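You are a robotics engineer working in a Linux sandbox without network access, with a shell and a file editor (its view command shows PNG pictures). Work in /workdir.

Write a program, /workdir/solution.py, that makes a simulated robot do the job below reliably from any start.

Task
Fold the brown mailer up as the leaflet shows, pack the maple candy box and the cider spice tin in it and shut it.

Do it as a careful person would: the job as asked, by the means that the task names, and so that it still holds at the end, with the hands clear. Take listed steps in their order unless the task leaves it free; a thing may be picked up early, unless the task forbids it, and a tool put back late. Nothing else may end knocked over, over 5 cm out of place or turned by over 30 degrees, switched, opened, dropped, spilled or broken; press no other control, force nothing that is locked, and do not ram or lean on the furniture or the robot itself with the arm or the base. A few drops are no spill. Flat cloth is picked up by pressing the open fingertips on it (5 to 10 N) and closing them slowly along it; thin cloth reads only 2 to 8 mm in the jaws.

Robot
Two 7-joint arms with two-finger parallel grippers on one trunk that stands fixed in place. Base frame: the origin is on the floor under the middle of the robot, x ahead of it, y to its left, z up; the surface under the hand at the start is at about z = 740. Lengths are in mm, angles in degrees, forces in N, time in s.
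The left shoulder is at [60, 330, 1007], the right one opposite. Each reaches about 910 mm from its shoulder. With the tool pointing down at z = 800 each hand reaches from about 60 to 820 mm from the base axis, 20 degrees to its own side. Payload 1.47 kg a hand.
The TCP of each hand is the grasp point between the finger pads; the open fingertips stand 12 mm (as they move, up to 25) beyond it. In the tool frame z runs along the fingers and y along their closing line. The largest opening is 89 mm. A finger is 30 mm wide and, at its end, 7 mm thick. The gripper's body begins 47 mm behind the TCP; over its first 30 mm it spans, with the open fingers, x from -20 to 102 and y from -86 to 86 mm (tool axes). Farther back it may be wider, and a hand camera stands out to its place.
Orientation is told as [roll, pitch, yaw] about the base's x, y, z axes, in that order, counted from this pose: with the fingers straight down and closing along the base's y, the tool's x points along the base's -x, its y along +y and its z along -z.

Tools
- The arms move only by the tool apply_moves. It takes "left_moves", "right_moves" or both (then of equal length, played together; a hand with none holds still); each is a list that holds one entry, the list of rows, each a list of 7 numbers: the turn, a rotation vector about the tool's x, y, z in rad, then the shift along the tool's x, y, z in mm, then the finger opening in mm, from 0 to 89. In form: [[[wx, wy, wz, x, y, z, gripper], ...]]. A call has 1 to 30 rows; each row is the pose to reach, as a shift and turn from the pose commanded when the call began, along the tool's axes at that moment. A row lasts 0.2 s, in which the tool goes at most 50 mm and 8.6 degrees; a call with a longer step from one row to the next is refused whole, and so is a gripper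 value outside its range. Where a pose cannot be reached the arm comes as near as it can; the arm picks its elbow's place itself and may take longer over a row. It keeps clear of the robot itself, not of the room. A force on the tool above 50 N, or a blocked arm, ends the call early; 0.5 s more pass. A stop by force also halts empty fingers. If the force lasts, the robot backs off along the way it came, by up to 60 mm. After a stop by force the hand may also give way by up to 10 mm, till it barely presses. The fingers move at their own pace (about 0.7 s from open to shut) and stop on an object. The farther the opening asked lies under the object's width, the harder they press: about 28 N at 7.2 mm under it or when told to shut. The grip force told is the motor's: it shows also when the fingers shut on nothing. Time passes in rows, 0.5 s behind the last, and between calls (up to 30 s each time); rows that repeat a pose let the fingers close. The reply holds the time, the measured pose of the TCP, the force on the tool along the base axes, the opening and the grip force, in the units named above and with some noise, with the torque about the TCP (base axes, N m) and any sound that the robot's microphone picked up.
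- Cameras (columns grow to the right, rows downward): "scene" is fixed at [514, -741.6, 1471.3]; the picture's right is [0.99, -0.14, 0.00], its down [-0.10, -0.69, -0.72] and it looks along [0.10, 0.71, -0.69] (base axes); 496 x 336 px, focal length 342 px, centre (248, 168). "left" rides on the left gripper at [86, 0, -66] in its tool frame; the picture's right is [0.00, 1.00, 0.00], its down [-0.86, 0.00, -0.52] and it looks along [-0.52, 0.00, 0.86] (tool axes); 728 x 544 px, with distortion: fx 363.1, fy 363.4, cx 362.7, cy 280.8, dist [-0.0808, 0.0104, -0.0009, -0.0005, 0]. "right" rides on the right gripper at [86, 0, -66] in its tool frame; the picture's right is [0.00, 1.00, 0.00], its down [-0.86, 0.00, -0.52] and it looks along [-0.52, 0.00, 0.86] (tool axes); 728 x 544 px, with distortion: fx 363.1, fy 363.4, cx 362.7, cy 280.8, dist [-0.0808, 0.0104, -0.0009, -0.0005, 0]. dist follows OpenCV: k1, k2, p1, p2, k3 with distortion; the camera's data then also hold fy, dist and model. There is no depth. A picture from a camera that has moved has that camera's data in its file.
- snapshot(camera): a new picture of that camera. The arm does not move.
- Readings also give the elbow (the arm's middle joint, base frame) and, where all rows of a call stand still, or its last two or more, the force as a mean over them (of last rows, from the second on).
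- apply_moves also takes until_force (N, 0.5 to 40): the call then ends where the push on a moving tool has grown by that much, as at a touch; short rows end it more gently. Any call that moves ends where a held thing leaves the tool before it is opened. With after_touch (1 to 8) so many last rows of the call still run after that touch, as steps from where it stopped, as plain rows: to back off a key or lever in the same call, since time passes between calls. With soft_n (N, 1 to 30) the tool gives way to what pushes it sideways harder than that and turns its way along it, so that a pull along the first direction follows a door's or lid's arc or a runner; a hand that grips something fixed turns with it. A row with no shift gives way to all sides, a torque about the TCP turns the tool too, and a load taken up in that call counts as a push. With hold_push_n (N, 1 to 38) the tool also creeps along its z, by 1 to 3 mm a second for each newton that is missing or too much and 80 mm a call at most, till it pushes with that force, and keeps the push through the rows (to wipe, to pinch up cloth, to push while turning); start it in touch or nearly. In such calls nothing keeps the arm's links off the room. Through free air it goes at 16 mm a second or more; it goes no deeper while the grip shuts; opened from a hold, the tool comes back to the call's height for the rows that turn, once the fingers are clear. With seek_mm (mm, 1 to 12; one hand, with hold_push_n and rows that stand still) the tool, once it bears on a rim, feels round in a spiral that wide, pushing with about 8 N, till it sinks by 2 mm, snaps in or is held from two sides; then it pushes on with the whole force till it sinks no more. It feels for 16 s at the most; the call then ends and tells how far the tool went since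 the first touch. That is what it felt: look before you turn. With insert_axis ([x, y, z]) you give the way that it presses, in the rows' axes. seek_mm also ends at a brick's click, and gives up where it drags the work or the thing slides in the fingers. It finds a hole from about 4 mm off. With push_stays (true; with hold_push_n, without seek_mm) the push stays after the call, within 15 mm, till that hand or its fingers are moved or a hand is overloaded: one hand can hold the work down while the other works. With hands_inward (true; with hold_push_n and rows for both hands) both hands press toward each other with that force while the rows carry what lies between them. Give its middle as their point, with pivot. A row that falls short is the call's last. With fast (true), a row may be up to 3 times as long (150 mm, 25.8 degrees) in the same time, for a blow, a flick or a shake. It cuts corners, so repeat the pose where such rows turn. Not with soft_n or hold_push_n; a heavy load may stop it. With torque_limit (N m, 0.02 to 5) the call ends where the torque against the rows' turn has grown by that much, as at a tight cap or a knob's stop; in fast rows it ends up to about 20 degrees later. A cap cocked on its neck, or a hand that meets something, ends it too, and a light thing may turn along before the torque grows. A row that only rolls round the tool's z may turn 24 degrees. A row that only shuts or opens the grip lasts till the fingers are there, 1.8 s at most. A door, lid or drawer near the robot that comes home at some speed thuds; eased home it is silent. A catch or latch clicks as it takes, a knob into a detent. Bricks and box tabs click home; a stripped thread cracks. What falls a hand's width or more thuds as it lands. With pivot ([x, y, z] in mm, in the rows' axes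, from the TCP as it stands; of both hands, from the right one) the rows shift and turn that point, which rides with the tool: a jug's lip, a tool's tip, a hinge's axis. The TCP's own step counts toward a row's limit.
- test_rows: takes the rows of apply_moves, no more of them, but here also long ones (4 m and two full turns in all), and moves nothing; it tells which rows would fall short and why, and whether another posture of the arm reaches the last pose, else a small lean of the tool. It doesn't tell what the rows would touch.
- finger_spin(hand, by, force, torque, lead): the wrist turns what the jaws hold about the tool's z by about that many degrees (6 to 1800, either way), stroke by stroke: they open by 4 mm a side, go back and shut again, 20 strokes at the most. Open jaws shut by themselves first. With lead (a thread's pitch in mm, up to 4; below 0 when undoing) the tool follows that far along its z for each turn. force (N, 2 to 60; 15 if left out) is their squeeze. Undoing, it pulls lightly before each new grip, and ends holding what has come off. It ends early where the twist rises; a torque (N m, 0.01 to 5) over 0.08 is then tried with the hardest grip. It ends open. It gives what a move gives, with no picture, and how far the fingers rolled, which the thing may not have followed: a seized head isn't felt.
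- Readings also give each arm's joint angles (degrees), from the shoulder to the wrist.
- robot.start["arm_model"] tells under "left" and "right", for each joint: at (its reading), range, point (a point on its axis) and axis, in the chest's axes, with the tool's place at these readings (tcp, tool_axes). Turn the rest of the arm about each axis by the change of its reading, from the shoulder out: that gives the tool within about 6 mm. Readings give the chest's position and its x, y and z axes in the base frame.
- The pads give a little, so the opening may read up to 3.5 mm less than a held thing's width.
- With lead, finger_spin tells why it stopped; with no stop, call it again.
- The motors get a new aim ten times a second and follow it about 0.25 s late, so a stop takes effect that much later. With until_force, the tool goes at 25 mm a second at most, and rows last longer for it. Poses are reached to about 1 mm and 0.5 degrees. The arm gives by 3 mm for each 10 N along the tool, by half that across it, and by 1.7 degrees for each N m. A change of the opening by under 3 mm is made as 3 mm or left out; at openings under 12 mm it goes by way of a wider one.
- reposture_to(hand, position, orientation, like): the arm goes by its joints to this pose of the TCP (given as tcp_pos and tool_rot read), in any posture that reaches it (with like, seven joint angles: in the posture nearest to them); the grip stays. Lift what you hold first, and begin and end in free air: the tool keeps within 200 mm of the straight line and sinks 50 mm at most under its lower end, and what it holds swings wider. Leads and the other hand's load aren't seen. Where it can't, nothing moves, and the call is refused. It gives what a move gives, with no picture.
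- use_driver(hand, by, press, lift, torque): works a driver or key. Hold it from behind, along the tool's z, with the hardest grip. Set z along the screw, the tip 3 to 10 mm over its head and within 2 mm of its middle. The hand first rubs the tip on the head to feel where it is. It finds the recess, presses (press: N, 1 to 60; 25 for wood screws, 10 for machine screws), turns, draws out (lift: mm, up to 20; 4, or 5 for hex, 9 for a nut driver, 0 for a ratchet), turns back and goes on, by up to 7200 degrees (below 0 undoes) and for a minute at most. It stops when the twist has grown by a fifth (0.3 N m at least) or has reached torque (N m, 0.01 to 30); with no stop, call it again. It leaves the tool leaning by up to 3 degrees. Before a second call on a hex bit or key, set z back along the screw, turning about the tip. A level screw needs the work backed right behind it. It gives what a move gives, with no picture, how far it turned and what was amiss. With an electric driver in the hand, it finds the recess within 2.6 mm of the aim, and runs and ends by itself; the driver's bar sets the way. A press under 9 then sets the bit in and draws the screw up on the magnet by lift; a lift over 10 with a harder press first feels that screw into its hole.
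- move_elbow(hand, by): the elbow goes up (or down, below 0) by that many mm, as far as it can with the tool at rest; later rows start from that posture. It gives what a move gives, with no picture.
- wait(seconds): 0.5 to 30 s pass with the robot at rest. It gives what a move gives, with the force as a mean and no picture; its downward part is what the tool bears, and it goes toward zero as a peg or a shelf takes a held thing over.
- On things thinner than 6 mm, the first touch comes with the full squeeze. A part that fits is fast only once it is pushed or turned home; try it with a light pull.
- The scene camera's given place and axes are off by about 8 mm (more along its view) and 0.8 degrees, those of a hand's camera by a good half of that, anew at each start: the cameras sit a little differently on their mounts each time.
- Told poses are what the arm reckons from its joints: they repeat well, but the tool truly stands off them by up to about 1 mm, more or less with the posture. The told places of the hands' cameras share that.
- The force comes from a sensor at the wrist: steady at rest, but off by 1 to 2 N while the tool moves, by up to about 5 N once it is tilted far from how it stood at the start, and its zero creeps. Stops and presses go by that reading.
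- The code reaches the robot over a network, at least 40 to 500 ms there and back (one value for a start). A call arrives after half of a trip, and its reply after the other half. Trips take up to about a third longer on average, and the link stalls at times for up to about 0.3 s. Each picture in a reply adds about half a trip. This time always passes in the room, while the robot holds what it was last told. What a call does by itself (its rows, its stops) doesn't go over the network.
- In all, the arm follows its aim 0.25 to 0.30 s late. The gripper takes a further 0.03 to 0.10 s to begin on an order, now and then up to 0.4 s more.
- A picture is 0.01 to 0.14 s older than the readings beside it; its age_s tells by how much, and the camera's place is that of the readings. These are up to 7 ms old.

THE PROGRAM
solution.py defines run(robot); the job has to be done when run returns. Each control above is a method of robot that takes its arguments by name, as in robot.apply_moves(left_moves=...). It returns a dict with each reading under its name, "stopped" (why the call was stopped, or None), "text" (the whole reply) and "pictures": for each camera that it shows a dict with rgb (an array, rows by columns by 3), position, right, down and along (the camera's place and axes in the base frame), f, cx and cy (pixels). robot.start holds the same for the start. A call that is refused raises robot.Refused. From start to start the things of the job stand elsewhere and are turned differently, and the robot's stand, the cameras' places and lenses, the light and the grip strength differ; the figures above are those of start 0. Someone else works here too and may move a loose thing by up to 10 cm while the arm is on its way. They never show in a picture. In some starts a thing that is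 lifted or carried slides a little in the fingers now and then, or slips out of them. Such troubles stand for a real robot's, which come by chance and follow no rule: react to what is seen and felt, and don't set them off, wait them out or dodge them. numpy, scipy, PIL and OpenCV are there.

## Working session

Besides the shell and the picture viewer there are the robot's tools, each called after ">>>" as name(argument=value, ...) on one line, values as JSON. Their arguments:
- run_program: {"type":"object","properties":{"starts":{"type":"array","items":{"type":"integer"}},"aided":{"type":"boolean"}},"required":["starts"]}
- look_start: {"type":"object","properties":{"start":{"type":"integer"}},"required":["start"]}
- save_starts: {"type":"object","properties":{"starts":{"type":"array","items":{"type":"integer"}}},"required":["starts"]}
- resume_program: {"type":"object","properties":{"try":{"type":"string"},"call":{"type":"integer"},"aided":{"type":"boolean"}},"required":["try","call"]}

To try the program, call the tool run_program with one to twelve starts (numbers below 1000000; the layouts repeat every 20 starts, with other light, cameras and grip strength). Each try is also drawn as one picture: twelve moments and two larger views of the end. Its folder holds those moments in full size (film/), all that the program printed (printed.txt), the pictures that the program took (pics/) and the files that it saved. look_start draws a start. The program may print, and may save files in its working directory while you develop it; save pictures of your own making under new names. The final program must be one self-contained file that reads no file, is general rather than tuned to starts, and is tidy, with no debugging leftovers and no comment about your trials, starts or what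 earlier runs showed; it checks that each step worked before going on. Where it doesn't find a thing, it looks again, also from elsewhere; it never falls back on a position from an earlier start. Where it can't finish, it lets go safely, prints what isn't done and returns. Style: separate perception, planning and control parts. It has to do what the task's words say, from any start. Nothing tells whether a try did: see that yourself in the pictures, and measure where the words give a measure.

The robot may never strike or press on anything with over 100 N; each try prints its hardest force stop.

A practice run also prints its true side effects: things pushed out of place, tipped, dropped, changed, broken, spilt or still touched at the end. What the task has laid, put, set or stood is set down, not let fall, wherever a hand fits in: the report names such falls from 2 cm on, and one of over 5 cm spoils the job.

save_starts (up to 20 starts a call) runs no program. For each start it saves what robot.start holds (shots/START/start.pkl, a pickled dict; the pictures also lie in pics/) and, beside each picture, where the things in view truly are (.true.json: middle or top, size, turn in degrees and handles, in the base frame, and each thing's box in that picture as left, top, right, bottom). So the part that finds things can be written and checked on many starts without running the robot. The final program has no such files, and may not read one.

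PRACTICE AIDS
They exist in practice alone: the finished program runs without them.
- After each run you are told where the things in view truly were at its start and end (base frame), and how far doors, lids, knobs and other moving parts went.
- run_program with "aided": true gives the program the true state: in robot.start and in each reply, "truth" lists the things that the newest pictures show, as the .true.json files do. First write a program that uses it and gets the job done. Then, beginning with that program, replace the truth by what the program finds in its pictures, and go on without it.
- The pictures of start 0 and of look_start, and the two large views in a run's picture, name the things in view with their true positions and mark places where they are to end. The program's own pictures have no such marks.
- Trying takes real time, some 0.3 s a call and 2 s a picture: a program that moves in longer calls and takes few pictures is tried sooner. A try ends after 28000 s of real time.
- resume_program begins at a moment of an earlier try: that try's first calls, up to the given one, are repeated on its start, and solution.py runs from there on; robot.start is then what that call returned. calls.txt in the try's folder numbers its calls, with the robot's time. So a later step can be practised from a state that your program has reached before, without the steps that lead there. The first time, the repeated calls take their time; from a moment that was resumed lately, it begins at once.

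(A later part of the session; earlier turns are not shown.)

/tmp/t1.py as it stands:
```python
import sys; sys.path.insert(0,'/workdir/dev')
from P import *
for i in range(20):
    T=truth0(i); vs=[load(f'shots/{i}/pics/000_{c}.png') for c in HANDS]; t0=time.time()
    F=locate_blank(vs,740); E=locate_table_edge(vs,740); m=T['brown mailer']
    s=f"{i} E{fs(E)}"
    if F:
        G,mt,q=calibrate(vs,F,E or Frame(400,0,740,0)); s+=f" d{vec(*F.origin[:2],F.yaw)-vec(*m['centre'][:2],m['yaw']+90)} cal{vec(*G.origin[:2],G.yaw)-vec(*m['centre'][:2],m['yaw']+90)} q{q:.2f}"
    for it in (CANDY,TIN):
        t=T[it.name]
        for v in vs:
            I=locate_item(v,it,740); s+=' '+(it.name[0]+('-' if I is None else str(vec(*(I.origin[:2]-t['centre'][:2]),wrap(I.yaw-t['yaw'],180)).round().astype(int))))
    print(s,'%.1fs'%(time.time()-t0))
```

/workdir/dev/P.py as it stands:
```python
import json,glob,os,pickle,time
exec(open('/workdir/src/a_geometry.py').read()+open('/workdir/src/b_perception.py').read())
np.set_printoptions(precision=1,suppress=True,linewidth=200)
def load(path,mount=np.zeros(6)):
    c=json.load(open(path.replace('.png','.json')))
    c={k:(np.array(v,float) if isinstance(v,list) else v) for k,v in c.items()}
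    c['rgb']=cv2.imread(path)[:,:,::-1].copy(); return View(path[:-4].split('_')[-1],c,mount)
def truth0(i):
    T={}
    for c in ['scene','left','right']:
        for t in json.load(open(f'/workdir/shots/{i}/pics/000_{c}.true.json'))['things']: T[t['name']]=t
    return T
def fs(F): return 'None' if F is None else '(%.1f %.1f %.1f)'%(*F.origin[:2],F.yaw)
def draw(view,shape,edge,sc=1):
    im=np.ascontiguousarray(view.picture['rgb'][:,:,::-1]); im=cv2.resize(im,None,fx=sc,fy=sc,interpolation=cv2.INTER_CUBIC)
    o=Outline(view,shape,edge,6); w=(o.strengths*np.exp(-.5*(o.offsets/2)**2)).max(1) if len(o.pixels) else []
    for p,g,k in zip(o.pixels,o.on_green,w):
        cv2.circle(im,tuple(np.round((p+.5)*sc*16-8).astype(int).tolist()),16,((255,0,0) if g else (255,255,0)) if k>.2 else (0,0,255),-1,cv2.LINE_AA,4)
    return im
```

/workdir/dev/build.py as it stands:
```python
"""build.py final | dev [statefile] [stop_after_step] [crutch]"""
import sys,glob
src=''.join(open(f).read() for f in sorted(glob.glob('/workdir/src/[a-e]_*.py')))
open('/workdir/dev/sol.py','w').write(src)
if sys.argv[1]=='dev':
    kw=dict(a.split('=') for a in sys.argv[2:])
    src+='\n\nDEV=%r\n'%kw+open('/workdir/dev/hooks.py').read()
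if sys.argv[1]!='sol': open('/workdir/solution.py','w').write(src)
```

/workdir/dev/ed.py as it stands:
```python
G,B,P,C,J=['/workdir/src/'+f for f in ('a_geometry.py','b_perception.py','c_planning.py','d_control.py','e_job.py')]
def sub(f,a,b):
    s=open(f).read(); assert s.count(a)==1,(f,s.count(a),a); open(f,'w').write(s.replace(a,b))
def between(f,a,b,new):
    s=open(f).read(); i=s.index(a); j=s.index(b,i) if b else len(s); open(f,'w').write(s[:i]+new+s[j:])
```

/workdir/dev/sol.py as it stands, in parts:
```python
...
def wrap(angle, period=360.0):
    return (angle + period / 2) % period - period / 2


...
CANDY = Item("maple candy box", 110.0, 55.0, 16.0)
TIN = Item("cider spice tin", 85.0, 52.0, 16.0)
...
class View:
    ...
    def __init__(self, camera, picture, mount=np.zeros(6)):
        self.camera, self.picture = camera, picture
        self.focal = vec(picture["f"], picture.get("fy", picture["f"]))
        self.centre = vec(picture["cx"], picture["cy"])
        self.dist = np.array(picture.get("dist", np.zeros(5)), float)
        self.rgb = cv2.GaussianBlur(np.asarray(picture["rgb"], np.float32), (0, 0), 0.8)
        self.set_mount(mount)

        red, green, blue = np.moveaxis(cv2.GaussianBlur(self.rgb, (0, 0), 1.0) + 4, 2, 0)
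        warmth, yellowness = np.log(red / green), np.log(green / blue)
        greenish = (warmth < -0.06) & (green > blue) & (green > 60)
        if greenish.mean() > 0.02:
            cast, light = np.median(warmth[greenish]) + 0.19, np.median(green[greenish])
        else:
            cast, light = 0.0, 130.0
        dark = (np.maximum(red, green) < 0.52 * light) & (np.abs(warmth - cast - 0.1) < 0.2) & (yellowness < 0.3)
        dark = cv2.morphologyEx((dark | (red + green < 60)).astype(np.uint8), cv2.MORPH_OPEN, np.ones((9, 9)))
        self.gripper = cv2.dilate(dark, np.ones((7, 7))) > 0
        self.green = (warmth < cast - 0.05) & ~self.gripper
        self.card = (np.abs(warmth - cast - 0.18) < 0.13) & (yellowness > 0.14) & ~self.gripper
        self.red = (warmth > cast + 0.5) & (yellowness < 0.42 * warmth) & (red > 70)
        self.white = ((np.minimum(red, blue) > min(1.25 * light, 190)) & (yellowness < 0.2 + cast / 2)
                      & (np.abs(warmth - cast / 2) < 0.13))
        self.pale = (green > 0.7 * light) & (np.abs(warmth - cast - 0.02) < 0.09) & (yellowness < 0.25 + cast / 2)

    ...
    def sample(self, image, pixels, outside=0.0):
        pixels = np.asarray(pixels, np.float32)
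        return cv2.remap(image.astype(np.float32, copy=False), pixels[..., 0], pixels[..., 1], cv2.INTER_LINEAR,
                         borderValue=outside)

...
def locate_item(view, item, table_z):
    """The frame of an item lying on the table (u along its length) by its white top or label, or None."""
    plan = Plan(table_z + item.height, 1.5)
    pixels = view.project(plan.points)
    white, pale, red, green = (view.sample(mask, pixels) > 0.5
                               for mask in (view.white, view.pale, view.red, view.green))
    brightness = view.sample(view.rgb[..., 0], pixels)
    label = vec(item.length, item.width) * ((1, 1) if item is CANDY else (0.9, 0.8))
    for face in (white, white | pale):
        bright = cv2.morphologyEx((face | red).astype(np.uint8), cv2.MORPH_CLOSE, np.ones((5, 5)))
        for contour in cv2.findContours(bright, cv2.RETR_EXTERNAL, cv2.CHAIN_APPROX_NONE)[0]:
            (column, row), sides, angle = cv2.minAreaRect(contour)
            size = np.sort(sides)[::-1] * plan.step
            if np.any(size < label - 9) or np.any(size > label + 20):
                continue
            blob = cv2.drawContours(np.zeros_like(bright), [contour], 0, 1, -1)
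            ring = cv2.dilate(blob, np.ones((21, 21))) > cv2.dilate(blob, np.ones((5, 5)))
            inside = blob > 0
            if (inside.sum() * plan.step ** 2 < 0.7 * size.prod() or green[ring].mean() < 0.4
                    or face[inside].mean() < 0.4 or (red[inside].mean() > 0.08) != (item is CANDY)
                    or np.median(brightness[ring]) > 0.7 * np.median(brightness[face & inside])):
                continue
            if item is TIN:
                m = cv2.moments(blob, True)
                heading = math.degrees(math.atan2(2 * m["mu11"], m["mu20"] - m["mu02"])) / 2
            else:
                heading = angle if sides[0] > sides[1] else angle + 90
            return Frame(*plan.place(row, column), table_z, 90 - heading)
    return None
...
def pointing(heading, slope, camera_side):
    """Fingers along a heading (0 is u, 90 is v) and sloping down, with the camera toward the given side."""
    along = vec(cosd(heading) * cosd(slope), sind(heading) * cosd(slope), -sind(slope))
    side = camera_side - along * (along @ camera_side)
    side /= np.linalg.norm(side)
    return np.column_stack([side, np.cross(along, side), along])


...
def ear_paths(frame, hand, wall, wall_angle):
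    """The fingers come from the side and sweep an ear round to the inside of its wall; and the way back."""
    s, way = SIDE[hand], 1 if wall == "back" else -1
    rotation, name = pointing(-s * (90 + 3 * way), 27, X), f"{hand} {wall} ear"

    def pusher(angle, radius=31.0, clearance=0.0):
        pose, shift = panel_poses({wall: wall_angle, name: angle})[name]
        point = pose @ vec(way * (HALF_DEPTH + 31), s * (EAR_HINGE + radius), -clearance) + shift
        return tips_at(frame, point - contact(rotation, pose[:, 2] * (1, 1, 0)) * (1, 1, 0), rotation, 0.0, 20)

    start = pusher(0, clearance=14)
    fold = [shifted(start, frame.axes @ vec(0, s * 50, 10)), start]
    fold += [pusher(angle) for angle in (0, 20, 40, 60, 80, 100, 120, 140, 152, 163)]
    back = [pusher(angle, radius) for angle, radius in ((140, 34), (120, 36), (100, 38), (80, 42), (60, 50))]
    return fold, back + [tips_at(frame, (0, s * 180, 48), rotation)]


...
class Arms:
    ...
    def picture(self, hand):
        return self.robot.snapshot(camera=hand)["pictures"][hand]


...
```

View /workdir/runs/036_start0/film.png

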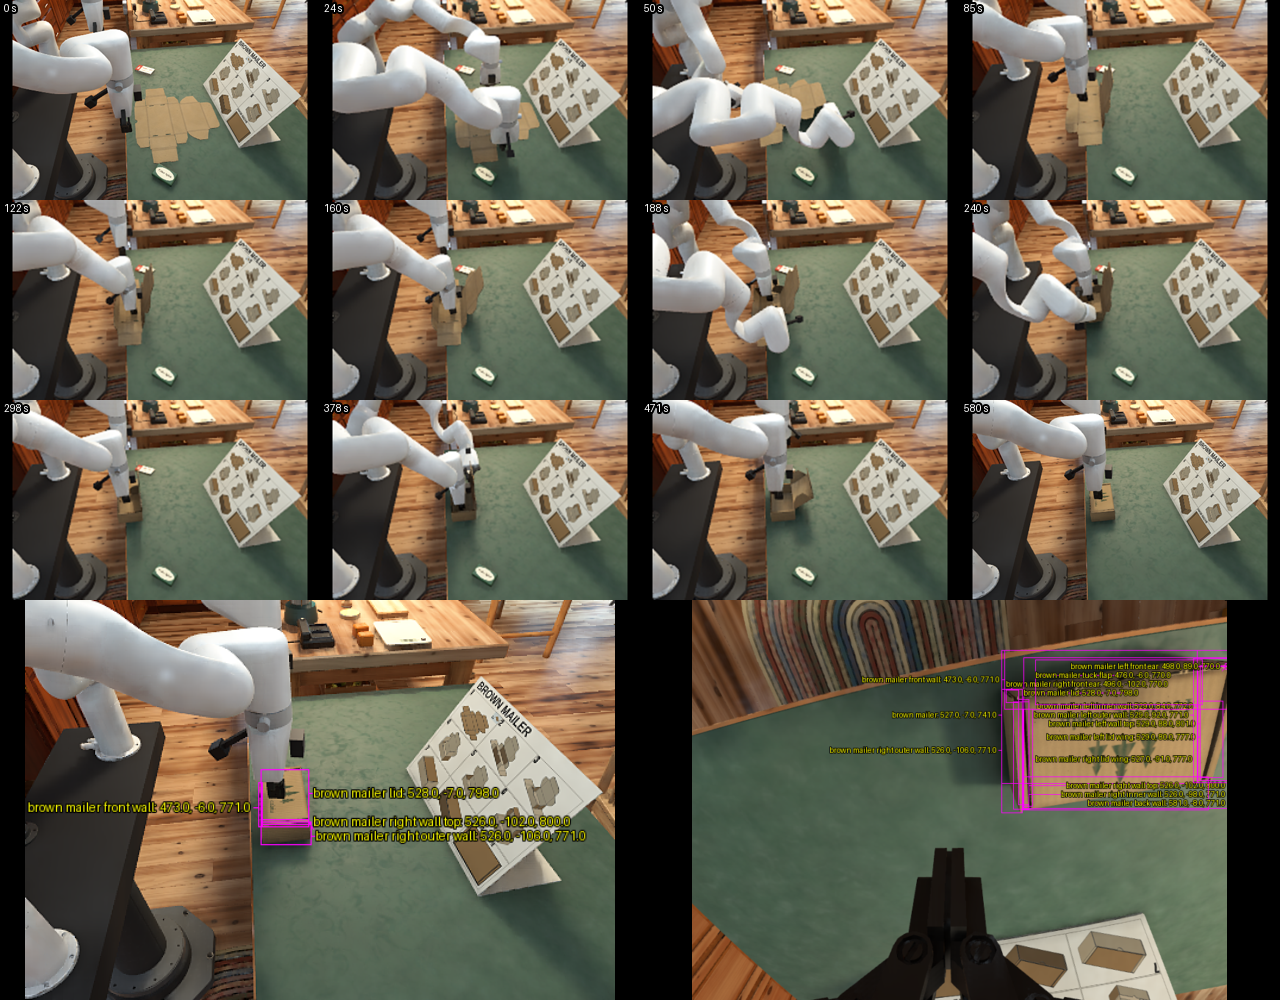

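```bash
cd /workdir; sed -n '/== 2/,$p' runs/036_start2/log.txt | grep -v repos | cut -c1-165 | tail -62; sed -n '/== 12/,$p' runs/036_start3/log.txt | cut -c1-80
```

```text
48 apply l[-10.1  21.4 130.5] F[0.5 0.  0.1] w0.0  FW-1 BW74 TF1
50 apply r[ -10.  -154.5  200.9] F[ 0.   0.1 -0.2] w0.0  TF1
51 apply r[ 20.9 -44.8   4.1] F[-0.7  0.6  4. ] w0.0  FW-1 BW74
52 apply r[ 20.9 -44.7   3.8] F[-0.3  0.1 23.5] w0.0  FW-1 BW74
  54 fit q0.78 [418.  -11.   -0.6] e[ 0.   0.4 -0. ]
56 apply l[-23.1  59.3  35.5] F[-3.3 -0.4  1.2] w0.0  FW131 BW73
57 wait l[-22.6  59.5  35.2] F[-2.9  0.1  1.1] w0.0 r[ 22.  -45.5   3.8] F[ 0.8 -0.3 24.1] w0.0  FW131 BW73
58 apply l[-136.2   60.1   98. ] F[ 0.3 -0.1  0.1] w0.0  FW78 BW73
59 apply l[-136.    60.1  130.6] F[0.2 0.  0.2] w0.0  FW78 BW73
  62 fit q0.71 [420.7 -10.7  -2.6] e[-0.7  0.1  0. ] FW78/78
== 4 fold in the left ears
64 apply l[37.6 66.4 33.9] F[0.  0.7 1.2] w0.0  FW78 BW66 LBE157
65 wait l[37.3 66.7 34. ] F[-0.2  0.8  0.5] w0.0 r[ 20.8 -45.1   3.8] F[ 0.7 -0.4 24.2] w0.0  FW78 BW66 LBE156
66 apply l[ -0.2 180.1  47.4] F[0.5 0.1 0.5] w0.0  FW78 BW66 LBE92
67 apply l[-35.5  67.3  33.9] F[1.2 0.6 0.2] w0.0  FW69 BW66 LFE157 LBE92
68 wait l[-35.5  67.5  34.1] F[1.  0.2 0.6] w0.0 r[ 20.8 -45.2   3.8] F[ 0.5 -0.3 24.2] w0.0  FW69 BW66 LFE156 LBE92
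69 apply l[ -0.7 179.8  47.7] F[0.7 0.  0.6] w0.0  FW68 BW66 LFE92 LBE92
70 apply l[ -0.3 180.3 130.2] F[ 0.6 -0.5  0.2] w0.0  FW68 BW66 LBE92
  73 fit q0.75 [420.9 -10.3  -2.9] e[-0.4  0.7 -0.4] LBE91/92 LFE92/92
== 5 fold in the right ears
74 apply r[ 17.7 -48.4  10.5] F[ 0.   0.1 -0.2] w0.0  FW68 BW66 LFE92 LBE92
75 apply r[ 18.  -47.9 129.6] F[-0.3  0.2 -0.3] w0.0  FW68 BW66 TF1 LFE92 LBE92
77 apply l[ -9.5 155.1 198.9] F[0.1 0.5 0.6] w0.0  TF1 LFE92 LBE92
78 apply l[ 3.8 47.1  4.3] F[-1.6  0.8  6.9] w0.0  FW68 BW66 LFE92 LBE92
79 apply l[ 3.8 47.1  4. ] F[-0.2  1.5 24.8] w0.0  FW68 BW66 LFE92 LBE92
  81 fit q0.78 [419.9 -11.5  -2.8] e[-0.9  0.1 -0.2]
83 apply r[-39.6 -90.  245.2] F[0.4 0.  0.1] w0.0  FW68 BW75 LID1 LFE92 LBE92
  86 fit q0.75 [420.2 -11.2  -2.7] e[-0.6  0.4 -0.1] BW76/75
88 apply r[ 36.3 -67.   34.3] F[-0.7 -0.9 -0.8] w0.0  FW68 BW66 LFE92 LBE92 RBE152 RW10
89 wait l[ 4.9 48.4  3.8] F[ 1.1  0.2 24. ] w0.0 r[ 36.7 -67.3  34.6] F[-0.6 -0.2 -0.4] w0.0  FW68 BW65 LFE92 LBE92 RBE150 RW10
90 apply r[  -0.6 -180.7   48.4] F[ 0.2  0.  -1. ] w0.0  FW68 BW65 LFE92 LBE92 RBE89
91 apply r[-39.9 -67.9  34.4] F[ 1.3 -0.4 -0.4] w0.0  FW63 BW65 LFE92 LBE92 RFE169 RBE89
92 wait l[ 5.7 51.   3.9] F[ 2.6  5.  25.1] w0.0 r[-39.9 -68.1  34.4] F[ 0.6 -0.2  0.1] w0.0  FW63 BW65 LFE92 LBE92 RFE169 RBE89
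93 apply r[   0.1 -180.9   47.9] F[ 0.  -0.1 -1. ] w0.0  FW63 BW65 LFE92 LBE92 RFE101 RBE89
94 apply r[  -0.4 -180.   130.6] F[-0.1 -0.1 -1.1] w0.0  FW63 BW65 LFE92 LBE92 RFE101
  97 fit q0.83 [424.2  -7.8  -0.4] e[ 0.1  0.2 -0. ] RFE99/101 RBE89/89
== 6 lock the right wall
99 apply r[-74.8 -75.9 187.5] F[0.  0.1 0.1] w0.0  FW63 BW75 LID1 LFE92 LBE92 RFE101 RBE89
100 apply r[-97.7 -61.3  41.2] F[ 0.   0.3 -0.1] w0.0  FW78 BW75 LID1 LFE92 LBE92 RFE101 RBE89
101 apply r[-98.2 -61.5 130.3] F[ 0.1  0.1 -0.2] w0.0  FW78 BW75 LID1 LFE92 LBE92 RFE101 RBE89
  104 fit q0.78 [424.   -8.2  -0.4] e[-0.1 -0.2 -0. ] BW77/75 FW78/78
106 apply r[ -12.7 -158.1   90.2] F[ 0.7 -0.7 -0.8] w0.0  FW78 BW75 LFE92 LBE92 RFE101 RBE89 RO60 RT7 RI6 RW10
107 apply r[  -3.8 -237.5   61.2] F[ 0.1  0.1 -0.5] w0.0  FW78 BW75 LID1 LFE92 LBE92 RFE101 RO44 RT1 RI1
108 apply r[  -4.3 -237.8  130. ] F[ 0.3  0.1 -0.4] w0.0  FW78 BW75 LID1 LFE92 LBE92 RFE101 RBE89 RI1
  111 fit q0.79 [423.8  -8.1  -0.5] e[-0.2  0.1  0. ] RO46
112 apply l[ 0.1 47.  11.4] F[0.2 0.4 0.8] w0.0  FW78 BW74 LID1 LFE92 LBE92 RFE101 RBE89 RW10
113 apply l[ 0.1 94.4 21.5] F[0.  0.7 0.6] w2.9  FW78 BW74 LID1 LFE90 LBE90 RT1 RI1 RW10
114 apply l[ 2.3 93.   6.4] F[-7.2  4.6 24.4] w3.2  FW93 BW91 LFE90 LBE90 RI1 RW10
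115 apply l[ 0.1 94.3 10.6] F[0.2 0.7 0.8] w2.9  FW92 BW92 LFE90 LBE90 RI1 RW10
  117 fit q0.71 [421.6  -8.3  -0.2] e[-0.3  0.2  0. ] LBE93/90 BW91/92 LFE94/90 FW90/92
119 apply r[  -4.3 -205.2   30.7] F[-0.1 -0.1 -0.2] w0.0  FW92 BW92 LFE90 LBE90 RBE89 RO44 RT1 RI1
120 apply r[ -6.7 -51.2  69.6] F[ 0.6 -1.3  2.3] w0.0  FW90 LFE92 LBE91 RFE102 RBE100 RO91 RT67 RI21 RW65
121 apply r[ -3.2 -82.   23.1] F[ 1.2 -0.2  4. ] w36.8  FW89 LFE90 LBE90 RFE97 RBE91 RO89 RT52 RI94 RW65
122 wait l[ 2.8 94.8 10. ] F[-0.7  1.8  0.9] w3.2 r[ -3.4 -81.9  22.3] F[ 0.7 -1.2  4.1] w35.6  FW89 LFE90 LBE90 RFE96 RBE91 RO90 RT49 RI99 RW65
123 apply r[ -3.8 -95.3  10.1] F[ 1.9 -0.7  1.8] w9.6  FW89 LFE90 LBE90 RFE90 RBE90 RO90 RT55 RI124 RW57
124 apply r[ -4.6 -91.4  11. ] F[0.2 4.5 3.6] w27.2  FW90 LFE87 LBE87 RFE90 RBE89 RO90 RT42 RI119 RW57
125 apply r[ -2.4 -96.3  65.1] F[-2.6 -0.6 10.7] w0.0  FW89 LFE90 LBE90 RFE90 RBE90 RO50 RT39 RI78 RW57
126 apply r[ -2.1 -96.7  64.9] F[-0.4 -0.2 22.6] w0.0  FW90 LFE90 LBE90 RFE90 RBE90 RO50 RT39 RI78 RW57
127 apply r[ -3.4 -98.2  74.1] F[ 0.  -0.2  0. ] w0.0  FW90 LFE90 LBE90 RFE90 RBE88 RO50 RT37 RI72 RW57
128 apply l[ 2.9 94.8  9.9] F[0.2 0.4 0.4] w14.8  BW75 LFE90 LBE90 RFE90 RBE88 RO49 RT37 RI71 RW57
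129 apply l[  3.6  94.4 130.7] F[0.  1.  0.7] w14.8  FW78 BW75 LID-1 LFE90 LBE90 RFE90 RBE88 RO50 RT37 RI71 RW57
130 apply r[ -3.4 -98.3 130. ] F[ 0.   0.1 -0.3] w0.0  LID-1 LFE90 LBE90 RFE90 RBE88 RO50 RT36 RI70 RW57
== 12 pack the maple candy box
214 apply l[-8.5 37.5 10.6] F[0.3 0.3 0. ] w0.0  FW90 BW90 LID-55 LFE90 LBE90 LO
215 apply l[ -8.3  37.7 129.8] F[0.1 0.  0.4] w0.0  FW90 BW90 LID-55 TF64 LFE90 
216 repos l[-10.1 155.7 200. ] F[-0.1 -0.2  0. ] w0.0  LFE90 LBE90 LO90 LT90 LI9
217 apply r[  -9.8 -155.   200. ] F[0.  0.6 0.1] w0.0  LFE90 LBE90 LO90 LT90 LI9
  219 fit q0.89 [481.3 -13.9  -2. ] e[-0.7 -0.9  0. ]
220 repos l[ 65.5 275.4 147.1] F[-0.3  0.   0.2] w0.0  LID-55 TF64 LBE90 LO90 LT
221 apply l[ 65.4 275.2 157.7] F[-0.2  0.3  0. ] w84.0  LID-55 TF64 LBE90 LO90 L
222 apply l[ 64.4 274.1 158.9] F[-0.1  0.1  0. ] w84.0  LID-55 TF64 LBE90 LO90 L
  223 maple [ 1.7 -0.3 -0.6]
224 apply l[ 45.5 243.4  78.4] F[-0.3  0.4 -0.2] w84.0  LFE90 LBE90 LO90 LT90 LI
  225 maple None
226 apply l[ 45.8 244.  129.5] F[-0.1  0.1 -0.4] w84.0  LFE90 LBE90 LO90 LT90 LI
227 apply l[ 45.6 243.8 157.5] F[-0.2  0.7 -0.2] w84.0  LFE90 LBE90 LO90 LT90 LI
228 apply l[ 46.1 243.7 157.9] F[-0.1  0.4  0.2] w84.0  LFE90 LBE90 LO90 LT90 LI
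  229 maple None
230 repos l[ 11.8 314.1 290.5] F[ 0.   0.2 -0.4] w84.0  FW90 BW90 LID-55 TF64 LT
231 apply l[ 12.  314.1 280.1] F[-0.1  0.4  0.3] w0.0  FW90 BW90 LID-55 TF64 LT9
  232 maple [ 1.2 -0.4 -0.3]
233 repos l[ 45.2 244.9 147.1] F[-0.1  0.1  0.2] w0.0  LFE90 LBE90 LO90 LT90 LI9
234 apply l[ 45.7 244.7 157.4] F[-0.6  0.1  0.1] w83.6  LFE90 LBE90 LO90 LT90 LI
235 apply l[ 46.1 243.6 158.8] F[0.3 0.4 0.3] w83.6  LFE90 LBE90 LO90 LT90 LI90 
  236 maple None
237 repos l[ 12.4 312.8 290.4] F[-0.3  0.1  0.2] w83.6  FW90 BW90 LID-55 TF64 LT
238 apply l[ 12.3 314.3 280.2] F[0.  0.2 0.2] w0.0  FW90 BW90 LID-55 TF64 LT90 L
  239 maple [ 1.  -0.6 -0.2]
240 repos l[ 45.2 244.  147.3] F[-0.5  0.4  0.4] w0.0  LFE90 LBE90 LO90 LT90 LI9
241 apply l[ 45.  244.2 157.5] F[-0.4  0.1  0. ] w84.0  LFE90 LBE90 LO90 LT90 LI
242 apply l[ 45.2 244.1 157.7] F[-0.2  0.3  0.3] w84.0  LFE90 LBE90 LO90 LT90 LI
  243 maple None
244 repos l[ 12.1 314.  290.3] F[-0.5  0.7  0. ] w84.0  FW90 BW90 LID-55 TF64 LT
245 apply l[ 12.  314.1 280.1] F[-0.3  0.3  0.1] w0.0  FW90 BW90 LID-55 TF64 LT9
  246 maple [ 1.3 -0.8 -0.7]
```

```bash
cd /workdir; ls runs/036_start3/pics/*.png | tail -8; cat > /tmp/m.py <<'E'
import sys; sys.path.insert(0,'/workdir/dev')
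from P import *
ims=[]
for f in sys.argv[1:]:
    v=load(f); print(fs(locate_item(v,CANDY,740)),fs(locate_item(v,TIN,740)))
    ims.append(np.vstack([v.picture['rgb'][::2,::2,::-1],np.dstack([v.white,v.pale,v.red]).astype(np.uint8)[::2,::2]*255,np.dstack([v.card,v.green,v.gripper]).astype(np.uint8)[::2,::2]*255]))
cv2.imwrite('/workdir/pics/a.png',np.hstack(ims))
E
python3 /tmp/m.py $(ls runs/036_start3/pics/*_left.png | tail -7 | head -3)
```

```text
runs/036_start3/pics/262_left.png
runs/036_start3/pics/264_left.png
runs/036_start3/pics/268_left.png
runs/036_start3/pics/272_left.png
runs/036_start3/pics/276_left.png
runs/036_start3/pics/279_left.png
runs/036_start3/pics/283_left.png
runs/036_start3/pics/286_left.png
None None
None None
(537.8 222.6 85.6) None
```

View /workdir/pics/a.png

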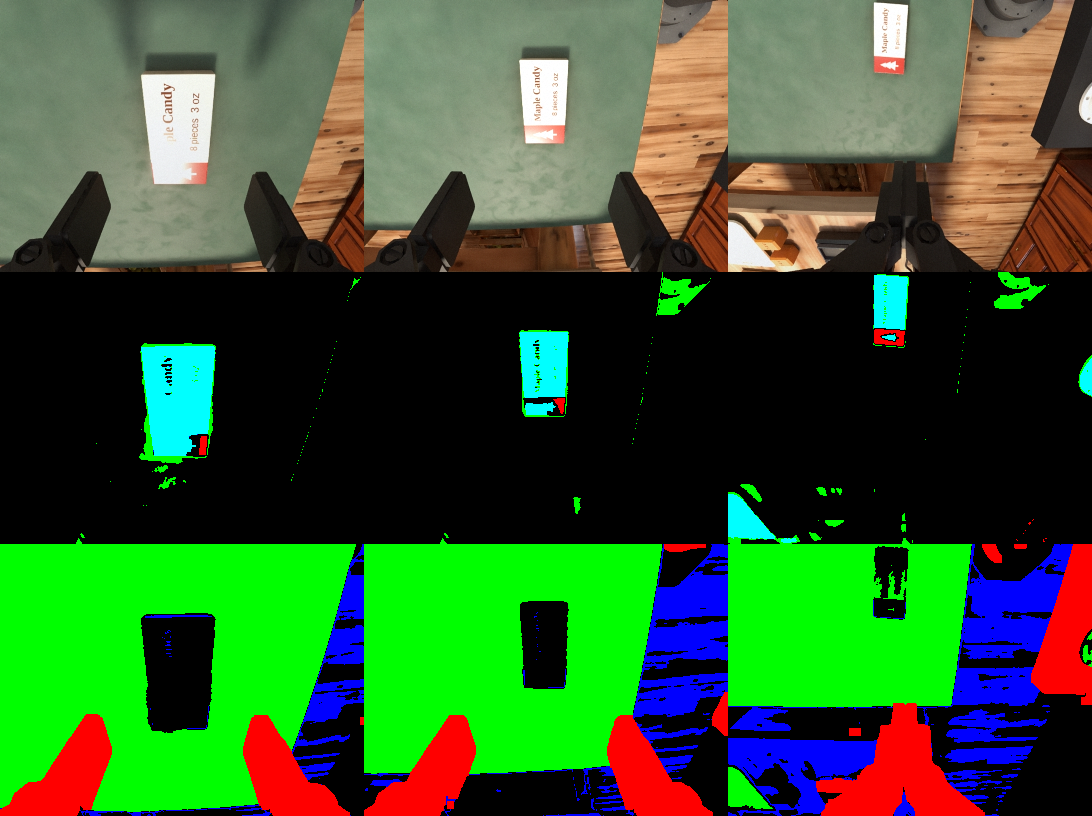

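```bash
cd /workdir; cat > /tmp/e.py <<'E'
import sys; sys.path.insert(0,'/workdir/dev')
from ed import *
sub(B,"self.red = (warmth > cast + 0.5) & (yellowness < 0.42 * warmth) & (red > 70)",
"self.red = (warmth > cast + 0.1) & (yellowness < 0.42 * warmth + 0.04) & (red > 0.8 * light)")
sub(B,"""                    or face[inside].mean() < 0.4 or (red[inside].mean() > 0.08) != (item is CANDY)
""","""                    or face[inside].mean() < 0.4 or unseen[ring].mean() > 0.12
""")
sub(B,"""    brightness = view.sample(view.rgb[..., 0], pixels)
""","""    unseen = view.sample(view.gripper, pixels, outside=1.0) > 0.5
    brightness = view.sample(view.rgb[..., 0], pixels)
""")
sub(P,"rotation, name = pointing(-s * (90 + 3 * way), 27, X)","rotation, name = pointing(-s * (103 if wall == \"back\" else 87), 27, X)")
E
python3 /tmp/e.py; cat > /tmp/items.py <<'E'
import sys,re; sys.path.insert(0,'/workdir/dev')
from P import *
# all pictures of the given runs: detections of both items, clustered
for run in sys.argv[1:]:
    out={CANDY:[],TIN:[]}
    for f in sorted(glob.glob(f'/workdir/runs/{run}/pics/*_[lr]*.png')):
        v=load(f)
        for it in out:
            I=locate_item(v,it,740)
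            if I: out[it].append((os.path.basename(f)[:5],I))
    for it,l in out.items():
        cl=[]
        for n,I in l:
            for c in cl:
                if np.linalg.norm(c[0][1].origin-I.origin)<14: c.append((n,I)); break
            else: cl.append([(n,I)])
        for c in cl:
            a=np.array([[*I.origin[:2],wrap(I.yaw-c[0][1].yaw,180)] for _,I in c])
            print(run,it.name[:5],len(c),c[0][0],c[-1][0],fs(c[0][1]),'ptp',np.ptp(a,axis=0))
E
python3 /tmp/items.py 036_start0 036_start2 036_start3;python3 /tmp/m.py $(ls runs/036_start3/pics/*_left.png | tail -7 | head -3); python3 /tmp/t1.py | sed 's/.*q0...//' | cut -c1-70 | paste - -
```

```text
036_start0 maple 15 000_l 252_l (575.5 279.5 -33.7) ptp [8.2 7.7 1.5]
036_start0 cider 21 000_l 274_r (580.8 -390.2 138.4) ptp [4.5 5.2 1.2]
036_start2 maple 5 000_l 093_l (537.3 313.5 54.6) ptp [1.1 0.5 0.6]
036_start2 cider 9 000_r 146_r (528.1 -388.9 53.8) ptp [4.2 3.3 0.9]
036_start3 maple 4 000_l 083_l (553.2 261.1 88.3) ptp [2.  2.  0.8]
036_start3 maple 13 097_l 283_l (532.6 226.5 85.0) ptp [5.6 3.2 0.8]
036_start3 cider 6 000_r 022_r (556.8 -412.0 49.2) ptp [11.2 10.5  1.5]
036_start3 cider 14 065_r 258_r (556.8 -440.5 49.8) ptp [1.5 1.5 0.8]
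(537.2 224.9 84.8) None
(537.3 223.3 85.1) None
None None
 m[ 4 -8  0] m- c[-2 -4  0] c[-2 -5  0] 0.4s	 m[-1 -2 -1] m- c[-6  0 -1] c[-5  0  0] 0.4s
 m[-4 -1  0] m- c- c[-3  2  0] 0.4s	 m[-3 -2  1] m- c- c[1 2 0] 0.4s
 m- m- c- c[-5 -3 -1] 0.4s	 m[-3 -1  0] m- c- c[-4  2  0] 0.4s
 m[-1  2  0] m- c- c[0 5 0] 0.4s	 m[ 0 -3  0] m- c- c[1 1 1] 0.4s
 m[2 0 0] m- c- c[2 4 1] 0.4s	 m[ 3 -5  0] m- c- c[-1 -1  0] 0.4s
 m[-6 -1 -1] m- c- c[-1  2  0] 0.4s	 m[-1 -5  0] m- c- c[ 2 -1  0] 0.4s
 m[3 2 0] m- c- c[4 6 1] 0.4s	 m[-6  0  1] m- c- c[1 3 1] 0.4s
 m[ 4 -1  1] m- c- c[ 7 -5 -1] 0.4s	 m[-9 -6  0] m- c- c[-2 -1  1] 0.4s
 m[ 1 -5  0] m- c[ 3 -1 -1] c- 0.4s	 m[ 8  0 -2] m- c- c[-8  1  1] 0.4s
 m[-5  3 -1] m- c- c[-5  5  0] 0.4s	 m[-2 -3  1] m- c- c[-2  3 -1] 0.4s
```

```bash
cd /workdir; cat > /tmp/e.py <<'E'
import sys; sys.path.insert(0,'/workdir/dev')
from ed import *
sub(B,"""            ring = cv2.dilate(blob, np.ones((21, 21))) > cv2.dilate(blob, np.ones((5, 5)))
            inside = blob > 0
""","""            inside, grown = blob > 0, cv2.dilate(blob, np.ones((5, 5))) > 0
            ring = (cv2.dilate(blob, np.ones((21, 21))) > 0) & ~grown & ~unseen
""")
sub(B,"""            if (inside.sum() * plan.step ** 2 < 0.7 * size.prod() or green[ring].mean() < 0.4
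                    or face[inside].mean() < 0.4 or unseen[ring].mean() > 0.12
""","""            if (unseen[grown].any() or inside.sum() * plan.step ** 2 < 0.7 * size.prod()
                    or green[ring].mean() < 0.4 or face[inside].mean() < 0.4
""")
E
python3 /tmp/e.py; python3 /tmp/items.py 036_start0 036_start3; ls runs/036_start3/pics/*_left.png | sed 's/.*pics.//' | tr '\n' ' ' | cut -c1-400; echo; sed -n '/== 3/,/== 5/p' runs/036_start3/log.txt | cut -c1-120
```

```text
036_start0 maple 15 000_l 252_l (575.5 279.5 -33.7) ptp [8.2 7.7 1.5]
036_start0 cider 22 000_l 274_r (580.8 -390.2 138.4) ptp [ 6.8 14.2  1.2]
036_start0 cider 1 287_l 287_l (540.2 -20.5 88.2) ptp [0. 0. 0.]
036_start3 maple 4 000_l 083_l (553.2 261.1 88.3) ptp [2.  2.  0.8]
036_start3 maple 16 097_l 286_l (532.6 226.5 85.0) ptp [6.  3.4 0.8]
036_start3 cider 6 000_r 022_r (556.8 -412.0 49.2) ptp [11.2 10.5  1.5]
036_start3 cider 14 065_r 258_r (556.8 -440.5 49.8) ptp [1.5 1.5 0.8]
000_left.png 006_left.png 012_left.png 036_left.png 044_left.png 064_left.png 073_left.png 083_left.png 097_left.png 106_left.png 112_left.png 126_left.png 134_left.png 142_left.png 149_left.png 169_left.png 176_left.png 195_left.png 206_left.png 212_left.png 222_left.png 231_left.png 241_left.png 251_left.png 257_left.png 262_left.png 264_left.png 268_left.png 272_left.png 276_left.png 279_left.p

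== 3 fold up the front wall
51 apply l[-10.8  22.1  15. ] F[-0.7 -0.6  1.6] w0.0  BW74
52 apply l[-10.9  22.5 130.5] F[-0.6 -0.8  1.2] w0.0  BW74 TF1
53 repos l[-10.7 154.9 200.1] F[-0.1  0.1 -0.3] w0.0  TF1
54 apply r[  -9.6 -154.5  200.9] F[ 0.2  0.2 -0.1] w0.0  TF1
55 apply r[ 21.2 -44.6   4.1] F[-2.   0.2  5.3] w0.0  BW74
56 apply r[ 21.2 -44.6   3.8] F[-0.8 -1.1 24.3] w0.0  BW74
  58 fit q0.78 [417.9 -13.5  -1. ] e[ 0.7 -1.1 -0.2]
59 repos l[-137.1  119.5  138. ] F[ 0.2 -0.2  1.9] w0.0  BW74
60 apply l[-24.6  59.5  33.9] F[-4.1 -1.   1.7] w0.0  FW133 BW73
61 wait l[-24.4  59.5  33.9] F[-3.9 -0.9  2. ] w0.0 r[ 21.3 -43.6   3.8] F[ 1.6  0.6 24.2] w0.0  FW133 BW73
62 apply l[-135.4   60.3   98.6] F[-0.6 -0.9  1.4] w0.0  FW78 BW73
63 apply l[-136.1   60.3  129.4] F[-0.2 -0.7  1.4] w0.0  FW78 BW73
64 repos l[ -9.8 154.8 200.4] F[-0.1  0.  -0.5] w0.0  FW78 BW73
  66 fit q0.68 [418.3 -12.7  -3.1] e[-1.5 -1.1 -0.6] FW80/78
== 4 fold in the left ears
67 repos l[ 92.  194.1 156.9] F[-0.3 -1.4 -0.6] w0.0  FW78 BW73
68 apply l[38.1 67.3 33.3] F[-0.7 -1.   0.3] w0.0  FW78 BW64 LBE157
69 wait l[38.3 67.5 33.2] F[-0.8 -0.6  0.4] w0.0 r[ 22.3 -43.7   3.8] F[ 1.4  0.3 24.6] w0.0  FW78 BW63 LBE157
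70 apply l[  0.1 180.1  47.3] F[-0.3 -1.   0.1] w0.0  FW78 BW63 LID-2 LBE93
71 apply l[-34.3  67.1  33.2] F[ 0.1 -0.7  0.1] w0.0  FW70 BW63 LID-2 LFE157 LBE93
72 wait l[-34.   67.5  33.1] F[ 0.  -0.5  0.3] w0.0 r[ 22.2 -43.8   3.8] F[ 1.3  0.4 24.3] w0.0  FW70 BW63 LID-2 LFE156 
73 apply l[  0.  179.6  47.3] F[-0.2 -1.1 -0.1] w0.0  FW70 BW63 LID-2 LFE92 LBE93
74 apply l[ -0.1 179.3 129.7] F[-0.2 -0.7 -0.3] w0.0  FW70 BW63 LID-2 LBE93
75 repos l[ -9.9 155.2 199.3] F[-0.2  0.   0.2] w0.0  FW70 BW63 LID-2 LFE92 LBE93
  77 fit q0.72 [418.4 -12.1  -3. ] e[-0.7 -0.3 -0.6] LBE93/93 LFE94/92
== 5 fold in the right ears
```

```bash
cd /workdir; cat dev/refit.py; cat dev/dry.py | head -80; grep -n "LW" runs/036_start0/log.txt | sed -n '1,4p' | cut -c1-200;  sed -n '/== 12/,$p' runs/036_start0/log.txt | grep -v repos | sed 's/ FW.*LID/ LID/; s/ L[FBOTI].*//' | cut -c1-120 | tail -48
```

```text
from fits import *
import sys
ab=lambda n:{'front':'FW','back':'BW','lid':'LID','flap':'TF'}.get(n) or ''.join(w[0] for w in n.split()).upper()
for run in sys.argv[1].split(','):
  for f in fits(run):
    if len(sys.argv)>2 and str(f['n']) not in sys.argv[2].split(','): continue
    t0=time.time(); r=fit_mailer(views_of(f),Shape(fr(f['guess'][0]),f['guess'][1]),fr(f['edge']),f['play'],f['slack']); F=r.shape.frame
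    e=vec(*F.origin[:2],F.yaw)-(f['true'] if f['true'] is not None else f['fit'][0])
    print(run,f['n'],'q%.2f'%r.quality,e,*[f"{ab(n)}{r.shape.angles[n]:.0f}/{f['ta'].get(n,np.nan):.0f}({r.support.get(n,0):.1f})" for n in f['play'] if f['play'][n]>6 or abs(r.shape.angles[n]-f['ta'].get(n,r.shape.angles[n]))>2.5])
"""dry.py start [verbose]: run the job on a kinematic fake"""
import sys,subprocess
sys.path.insert(0,'/workdir/dev')
subprocess.run(['python3','/workdir/dev/build.py','sol'])
import sol as S, numpy as np, fake, json
from lib import rpy,ang
from scipy.spatial import cKDTree
EDGE={i:(390 if i in(2,3,7,8,11,12,13,19) else 440) for i in range(20)}
class Yes(float):
    def __lt__(s,o): return True
    def __gt__(s,o): return True
    def __sub__(s,o): return s
def mailer_dist(P,shape):
    best=(999,'')
    for k,(n,p) in enumerate(S.PANELS.items()):
        Q=(P-shape.shifts[k])@shape.rotations[k]; e=np.roll(p.outline,-1,0)-p.outline
        nn=np.stack([e[:,1],-e[:,0]],1); nn/=np.linalg.norm(nn,axis=1)[:,None]
        d=np.hypot(np.maximum(0,(Q[:,:2]@nn.T-(p.outline*nn).sum(1)).max(1)),Q[:,2]-1.5)-1.5
        best=min(best,(d.min(),n))
    return best
class F2(fake.Fake):
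    job=None; step=''
    def note(s,key,val,txt):
        k=(s.step,key)
        if k not in s.notes or val<s.notes[k][0]: s.notes[k]=(val,f'#{s.n} {txt}')
    def audit(s,hs,swing=False):
        C={h:s.cloud(h) for h in s.arm}
        for h in hs:
            a=s.arm[h]; q=s.q[h]; mg=np.minimum(q-a.lim[:,0],a.lim[:,1]-q); P,N=C[h]
            if mg.min()<8 and not swing: s.note('joint',mg.min(),f'{h} J{mg.argmin()+1}')
            k=(P[:,0]>s.edge)&np.array([not n.startswith(('pad','bar')) for n in N])
            if k.any() and P[k,2].min()<750: s.note('table',P[k,2].min()-740,f'{h} {N[k][P[k,2].argmin()]}')
            k=P[:,2]<760
            if k.any() and P[k,0].min()<200: s.note('plate',P[k,0].min()-170,f'{h} {N[k][P[k,0].argmin()]}')
            for it,pl in s.job.seen.places.items():
                if 'pack' in s.step or 'shut' in s.step or 'find' in s.step: continue
                d=np.linalg.norm(np.maximum(np.abs(pl.to_local(P)-(0,0,8))-(it.length/2,it.width/2,8),0),axis=1)
                if d.min()<10: s.note('item',d.min(),f'{h} {N[d.argmin()]} {it.name}')
            if s.job.frame is not None and (swing or s.free):
                d,n=mailer_dist(P[::3],S.Shape(s.job.frame,s.job.seen.angles))
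                if d<20: s.note('swing' if swing else 'free',d,f'{h} {n}')
        dd,j=cKDTree(C['left'][0]).query(C['right'][0],distance_upper_bound=40); k=dd.argmin()
        if dd[k]<18: s.note('hands',dd[k],('swing ' if swing else '')+C['left'][1][j[k]]+'/'+C['right'][1][k])
    def apply_moves(s,left_moves=None,right_moves=None,until_force=None,**kw):
        mv={h:m[0] for h,m in (('left',left_moves),('right',right_moves)) if m}; p0=dict(s.pose); s.n+=1; stopped=None
        for i in range(len(next(iter(mv.values())))):
            for h,m in mv.items():
                r=np.array(m[i]); p,R=p0[h]; p=p+R@r[3:6]; R=R@S.Rotation.from_rotvec(r[:3]).as_matrix()
                assert np.linalg.norm(p-s.pose[h][0])<=50.01 and ang(R,s.pose[h][1])<=8.6 and 0<=r[6]<=89,(s.n,i,r)
                if until_force and p[2]-24<741.5 and p[0]>s.edge-12 and 'slide' in s.step: p[2]=765.3; stopped='as was asked'
                s.pose[h]=(p,R); s.g[h]=r[6]; q,ep,er=s.arm[h].ik(p,R,s.q[h],margin=1); s.q[h]=q
                if ep+er>1: s.note('MISS',-(ep+er),h)
            s.audit(mv); s.t+=.2
            if stopped: break
        s.t+=.75; r=s.reply(stopped); r['left_force']=r['right_force']=[0,0,25] if 'hold_push_n' in kw else [0,0,0]
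        return r
    def reposture_to(s,hand,position,orientation,like=None):
        a=s.arm[hand]; p=np.array(position); R=rpy(*orientation); q0=s.q[hand]; q=a.ik(p,R,like,it=100)[0]; s.n+=1
        for f in np.linspace(0,1,12)[1:]:
            s.q[hand]=q0+f*(q-q0); s.pose[hand]=a.fk(s.q[hand])[:2]; s.audit([hand],True)
        s.pose[hand]=(p,R); s.t+=1+np.abs(q-q0).max()/60
        if s.verbose: print('   swing',s.n,hand,q.round().astype(int).tolist())
        return s.reply()
def dry(i,verbose=False):
    R=F2(i,EDGE[i],verbose); R.notes={}; R.free=False; T={t['name']:t for t in R.truth}
    fr=lambda t,dy=0:S.Frame(*t['centre'][:2],740,t['yaw']+dy)
    class Tr(S.Tracker):
        def views(s,hands=S.HANDS): R.n+=len(hands); R.pics=getattr(R,'pics',0)+len(hands); return []
        def find_blank(s,v): s.frame=fr(T['brown mailer'],90); s.frame=S.Frame(*s.frame.origin,S.wrap(s.frame.yaw)); s.edge=S.Frame(EDGE[i],0,740,0); return True
        def calibrate(s,v): return True
        def find_item(s,it,v): s.places.setdefault(it,fr(T[it.name])); return True
        def follow(s,*a,**k): return True
    class Ar(S.Arms):
        def width(s,h): return Yes(super().width(h))
        def press(s,h,f): super().press(h,f); s.clicks+=2
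    class J(S.Job):
        def set_aside(s,it): print('   ASIDE',it.name); super().set_aside(it)
    J.__init__
    S_T,S_A=S.Tracker,S.Arms; S.Tracker,S.Arms=Tr,Ar; job=J(R); S.Tracker,S.Arms=S_T,S_A; R.job=job
    for what,step in job.steps():
158:167 apply l[ 48.4  57.1 112. ] F[0.  1.9 0.5] w12.8  FW90 BW91 LBE90 LT85 LI94 LW164 RFE90 RBE90 RO90 RT91 RI88
159:168 wait l[ 48.5  57.  112. ] F[0.5 1.3 0.4] w12.8 r[ -3.3 -20.1   4.6] F[ 0.6  0.2 24. ] w0.0  FW90 BW90 LBE90 LT85 LI94 LW164 RFE90 RBE90 RO90 RT91 RI88
163:  173 fit q0.83 [530.9  -7.6  -0.9] e[-0.1  0.2 -0.3] LW96
166:175 apply r[ -6.6 -22.4 130.4] F[-0.2  0.   0.1] w0.0  FW90 BW90 LT85 LW98 RFE90 RBE90 RO90 RT91 RI88 RW-1
  213 maple [ 1.   0.6 -0.7]
214 apply l[ 33.4 293.4  36.2] F[ 0.2 -0.5  0.1] w83.6 
215 apply l[ 34.1 293.3  13.2] F[ 0.4 -0.5 -0.1] w83.6 
216 apply l[ 33.9 293.3   5.6] F[-0.3 -1.1  1.1] w54.0 
217 apply l[ 3.  -0.1 39.8] F[ 0.2 -0.8 -0.7] w54.0 
218 apply l[ 3.1 -0.2 18.1] F[ 0.  -0.2 -0.9] w54.0  FW90 BW90
219 apply l[ 2.9 -0.1 19.5] F[ 0.2 -0.1  0. ] w61.2  FW90 BW90
220 apply l[  2.4  -0.  139.5] F[ 0.6 -0.1 -0.3] w61.2 
222 apply l[-10.2 155.  200. ] F[ 0.7 -0.2  0.5] w0.0 
== 13 pack the cider spice tin
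223 apply l[-10.2 155.  200. ] F[ 0.6 -0.2  0.4] w0.0 
224 apply r[ -10.8 -156.3  200.6] F[0.  0.1 0.1] w0.0 
  226 fit q0.88 [528.8  -8.1  -1.3] e[-0.2 -0.4 -0.3]
228 apply r[  59.2 -374.1  158.2] F[-0.1  0.3  0. ] w83.6 
229 apply r[  59.2 -374.1  158.2] F[-0.1  0.3  0.2] w83.6 
  230 cider [-0.1  0.1 -0.2]
231 apply r[  62.9 -374.9   78.4] F[0.1 0.1 0.1] w83.6 
  232 cider [-0.5  1.3 -0. ]
233 apply r[  62.2 -373.7   36.5] F[-0.3  0.   0.1] w83.6 
  234 cider [-1.8 -1.4  1.1]
235 apply r[  60.2 -376.    36.5] F[0.1 0.  0.2] w83.6 
236 apply r[  60.5 -376.4   13.6] F[0.  0.1 0.6] w83.6 
237 apply r[  60.5 -376.3    5. ] F[0.  0.2 0.2] w52.0 
238 apply r[ 2.9 -0.4 38.8] F[-0.1  0.1 -0.3] w52.0 
239 apply r[ 3.  -0.4 24. ] F[ 0.2  0.3 -0.1] w52.0  FW90 BW90
240 apply r[ 3.  -0.5 24. ] F[-0.1  0.2  0.1] w58.0  FW90 BW90
241 apply r[  3.3  -0.2 140.8] F[-0.1  0.1  0. ] w58.0 
243 apply r[  -9.4 -155.1  199.5] F[-0.1  0.3  0. ] w0.0 
== 14 shut the lid
244 apply l[-10.  154.8 199.9] F[ 0.6 -0.2  0.3] w0.0 
245 apply r[ -10.8 -155.1  200.6] F[-0.1  0.2  0.1] w0.0 
  247 fit q0.88 [528.7  -8.1  -1.4] e[-0.3 -0.3 -0.3]
249 apply l[-27.3 107.2  62.4] F[-0.5  0.8  3.1] w0.0 
250 apply l[-27.5 107.   61.4] F[ 2.5 -1.6 16.6] w0.0 
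  252 fit q0.84 [528.4  -8.9  -1.3] e[-0.6 -1.1 -0.2]
254 apply r[ 90.2 -89.9 260.5] F[-0.1  0.1  0.3] w85.2 
255 apply r[-13.1 -24.7 138.9] F[ 0.9 -0.2  1.5] w85.2 
256 apply r[-19.7 -24.8  95.2] F[-0.1  0.3  2.4] w38.0 ['stopped in row 11 (right hand): the held thing left the tool']
257 apply l[-27.3 107.8  61.2] F[ 3.7 -1.6 20.5] w0.0 
258 apply r[-26.  -24.5  75.8] F[-0.9  0.4  3.2] w42.4 
259 apply r[-40.4 -25.   66.6] F[ 1.3 -0.6  4.6] w51.2 
260 wait l[-27.5 107.9  61.2] F[ 3.4 -1.4 20.6] w0.0 r[-40.4 -25.   66.6] F[ 1.3 -0.5  4.5] w51.2 
261 apply r[-41.  -25.3 104.4] F[0.  0.  0.2] w50.8 
262 apply r[-41.3 -25.1 130.1] F[0.  0.  0.3] w50.8 
264 apply r[  -9.7 -155.3  200.7] F[-0.1  0.2  0.1] w0.0 
265 apply l[-31.3 109.8  67.3] F[ 0.1 -0.3  0.2] w0.0 
266 apply l[-31.4 110.1 129.7] F[ 0.  -0.6 -0.3] w0.0 
  269 fit q0.91 [527.1  -7.3  -1. ] e[-0.2 -0.3 -0. ]
```

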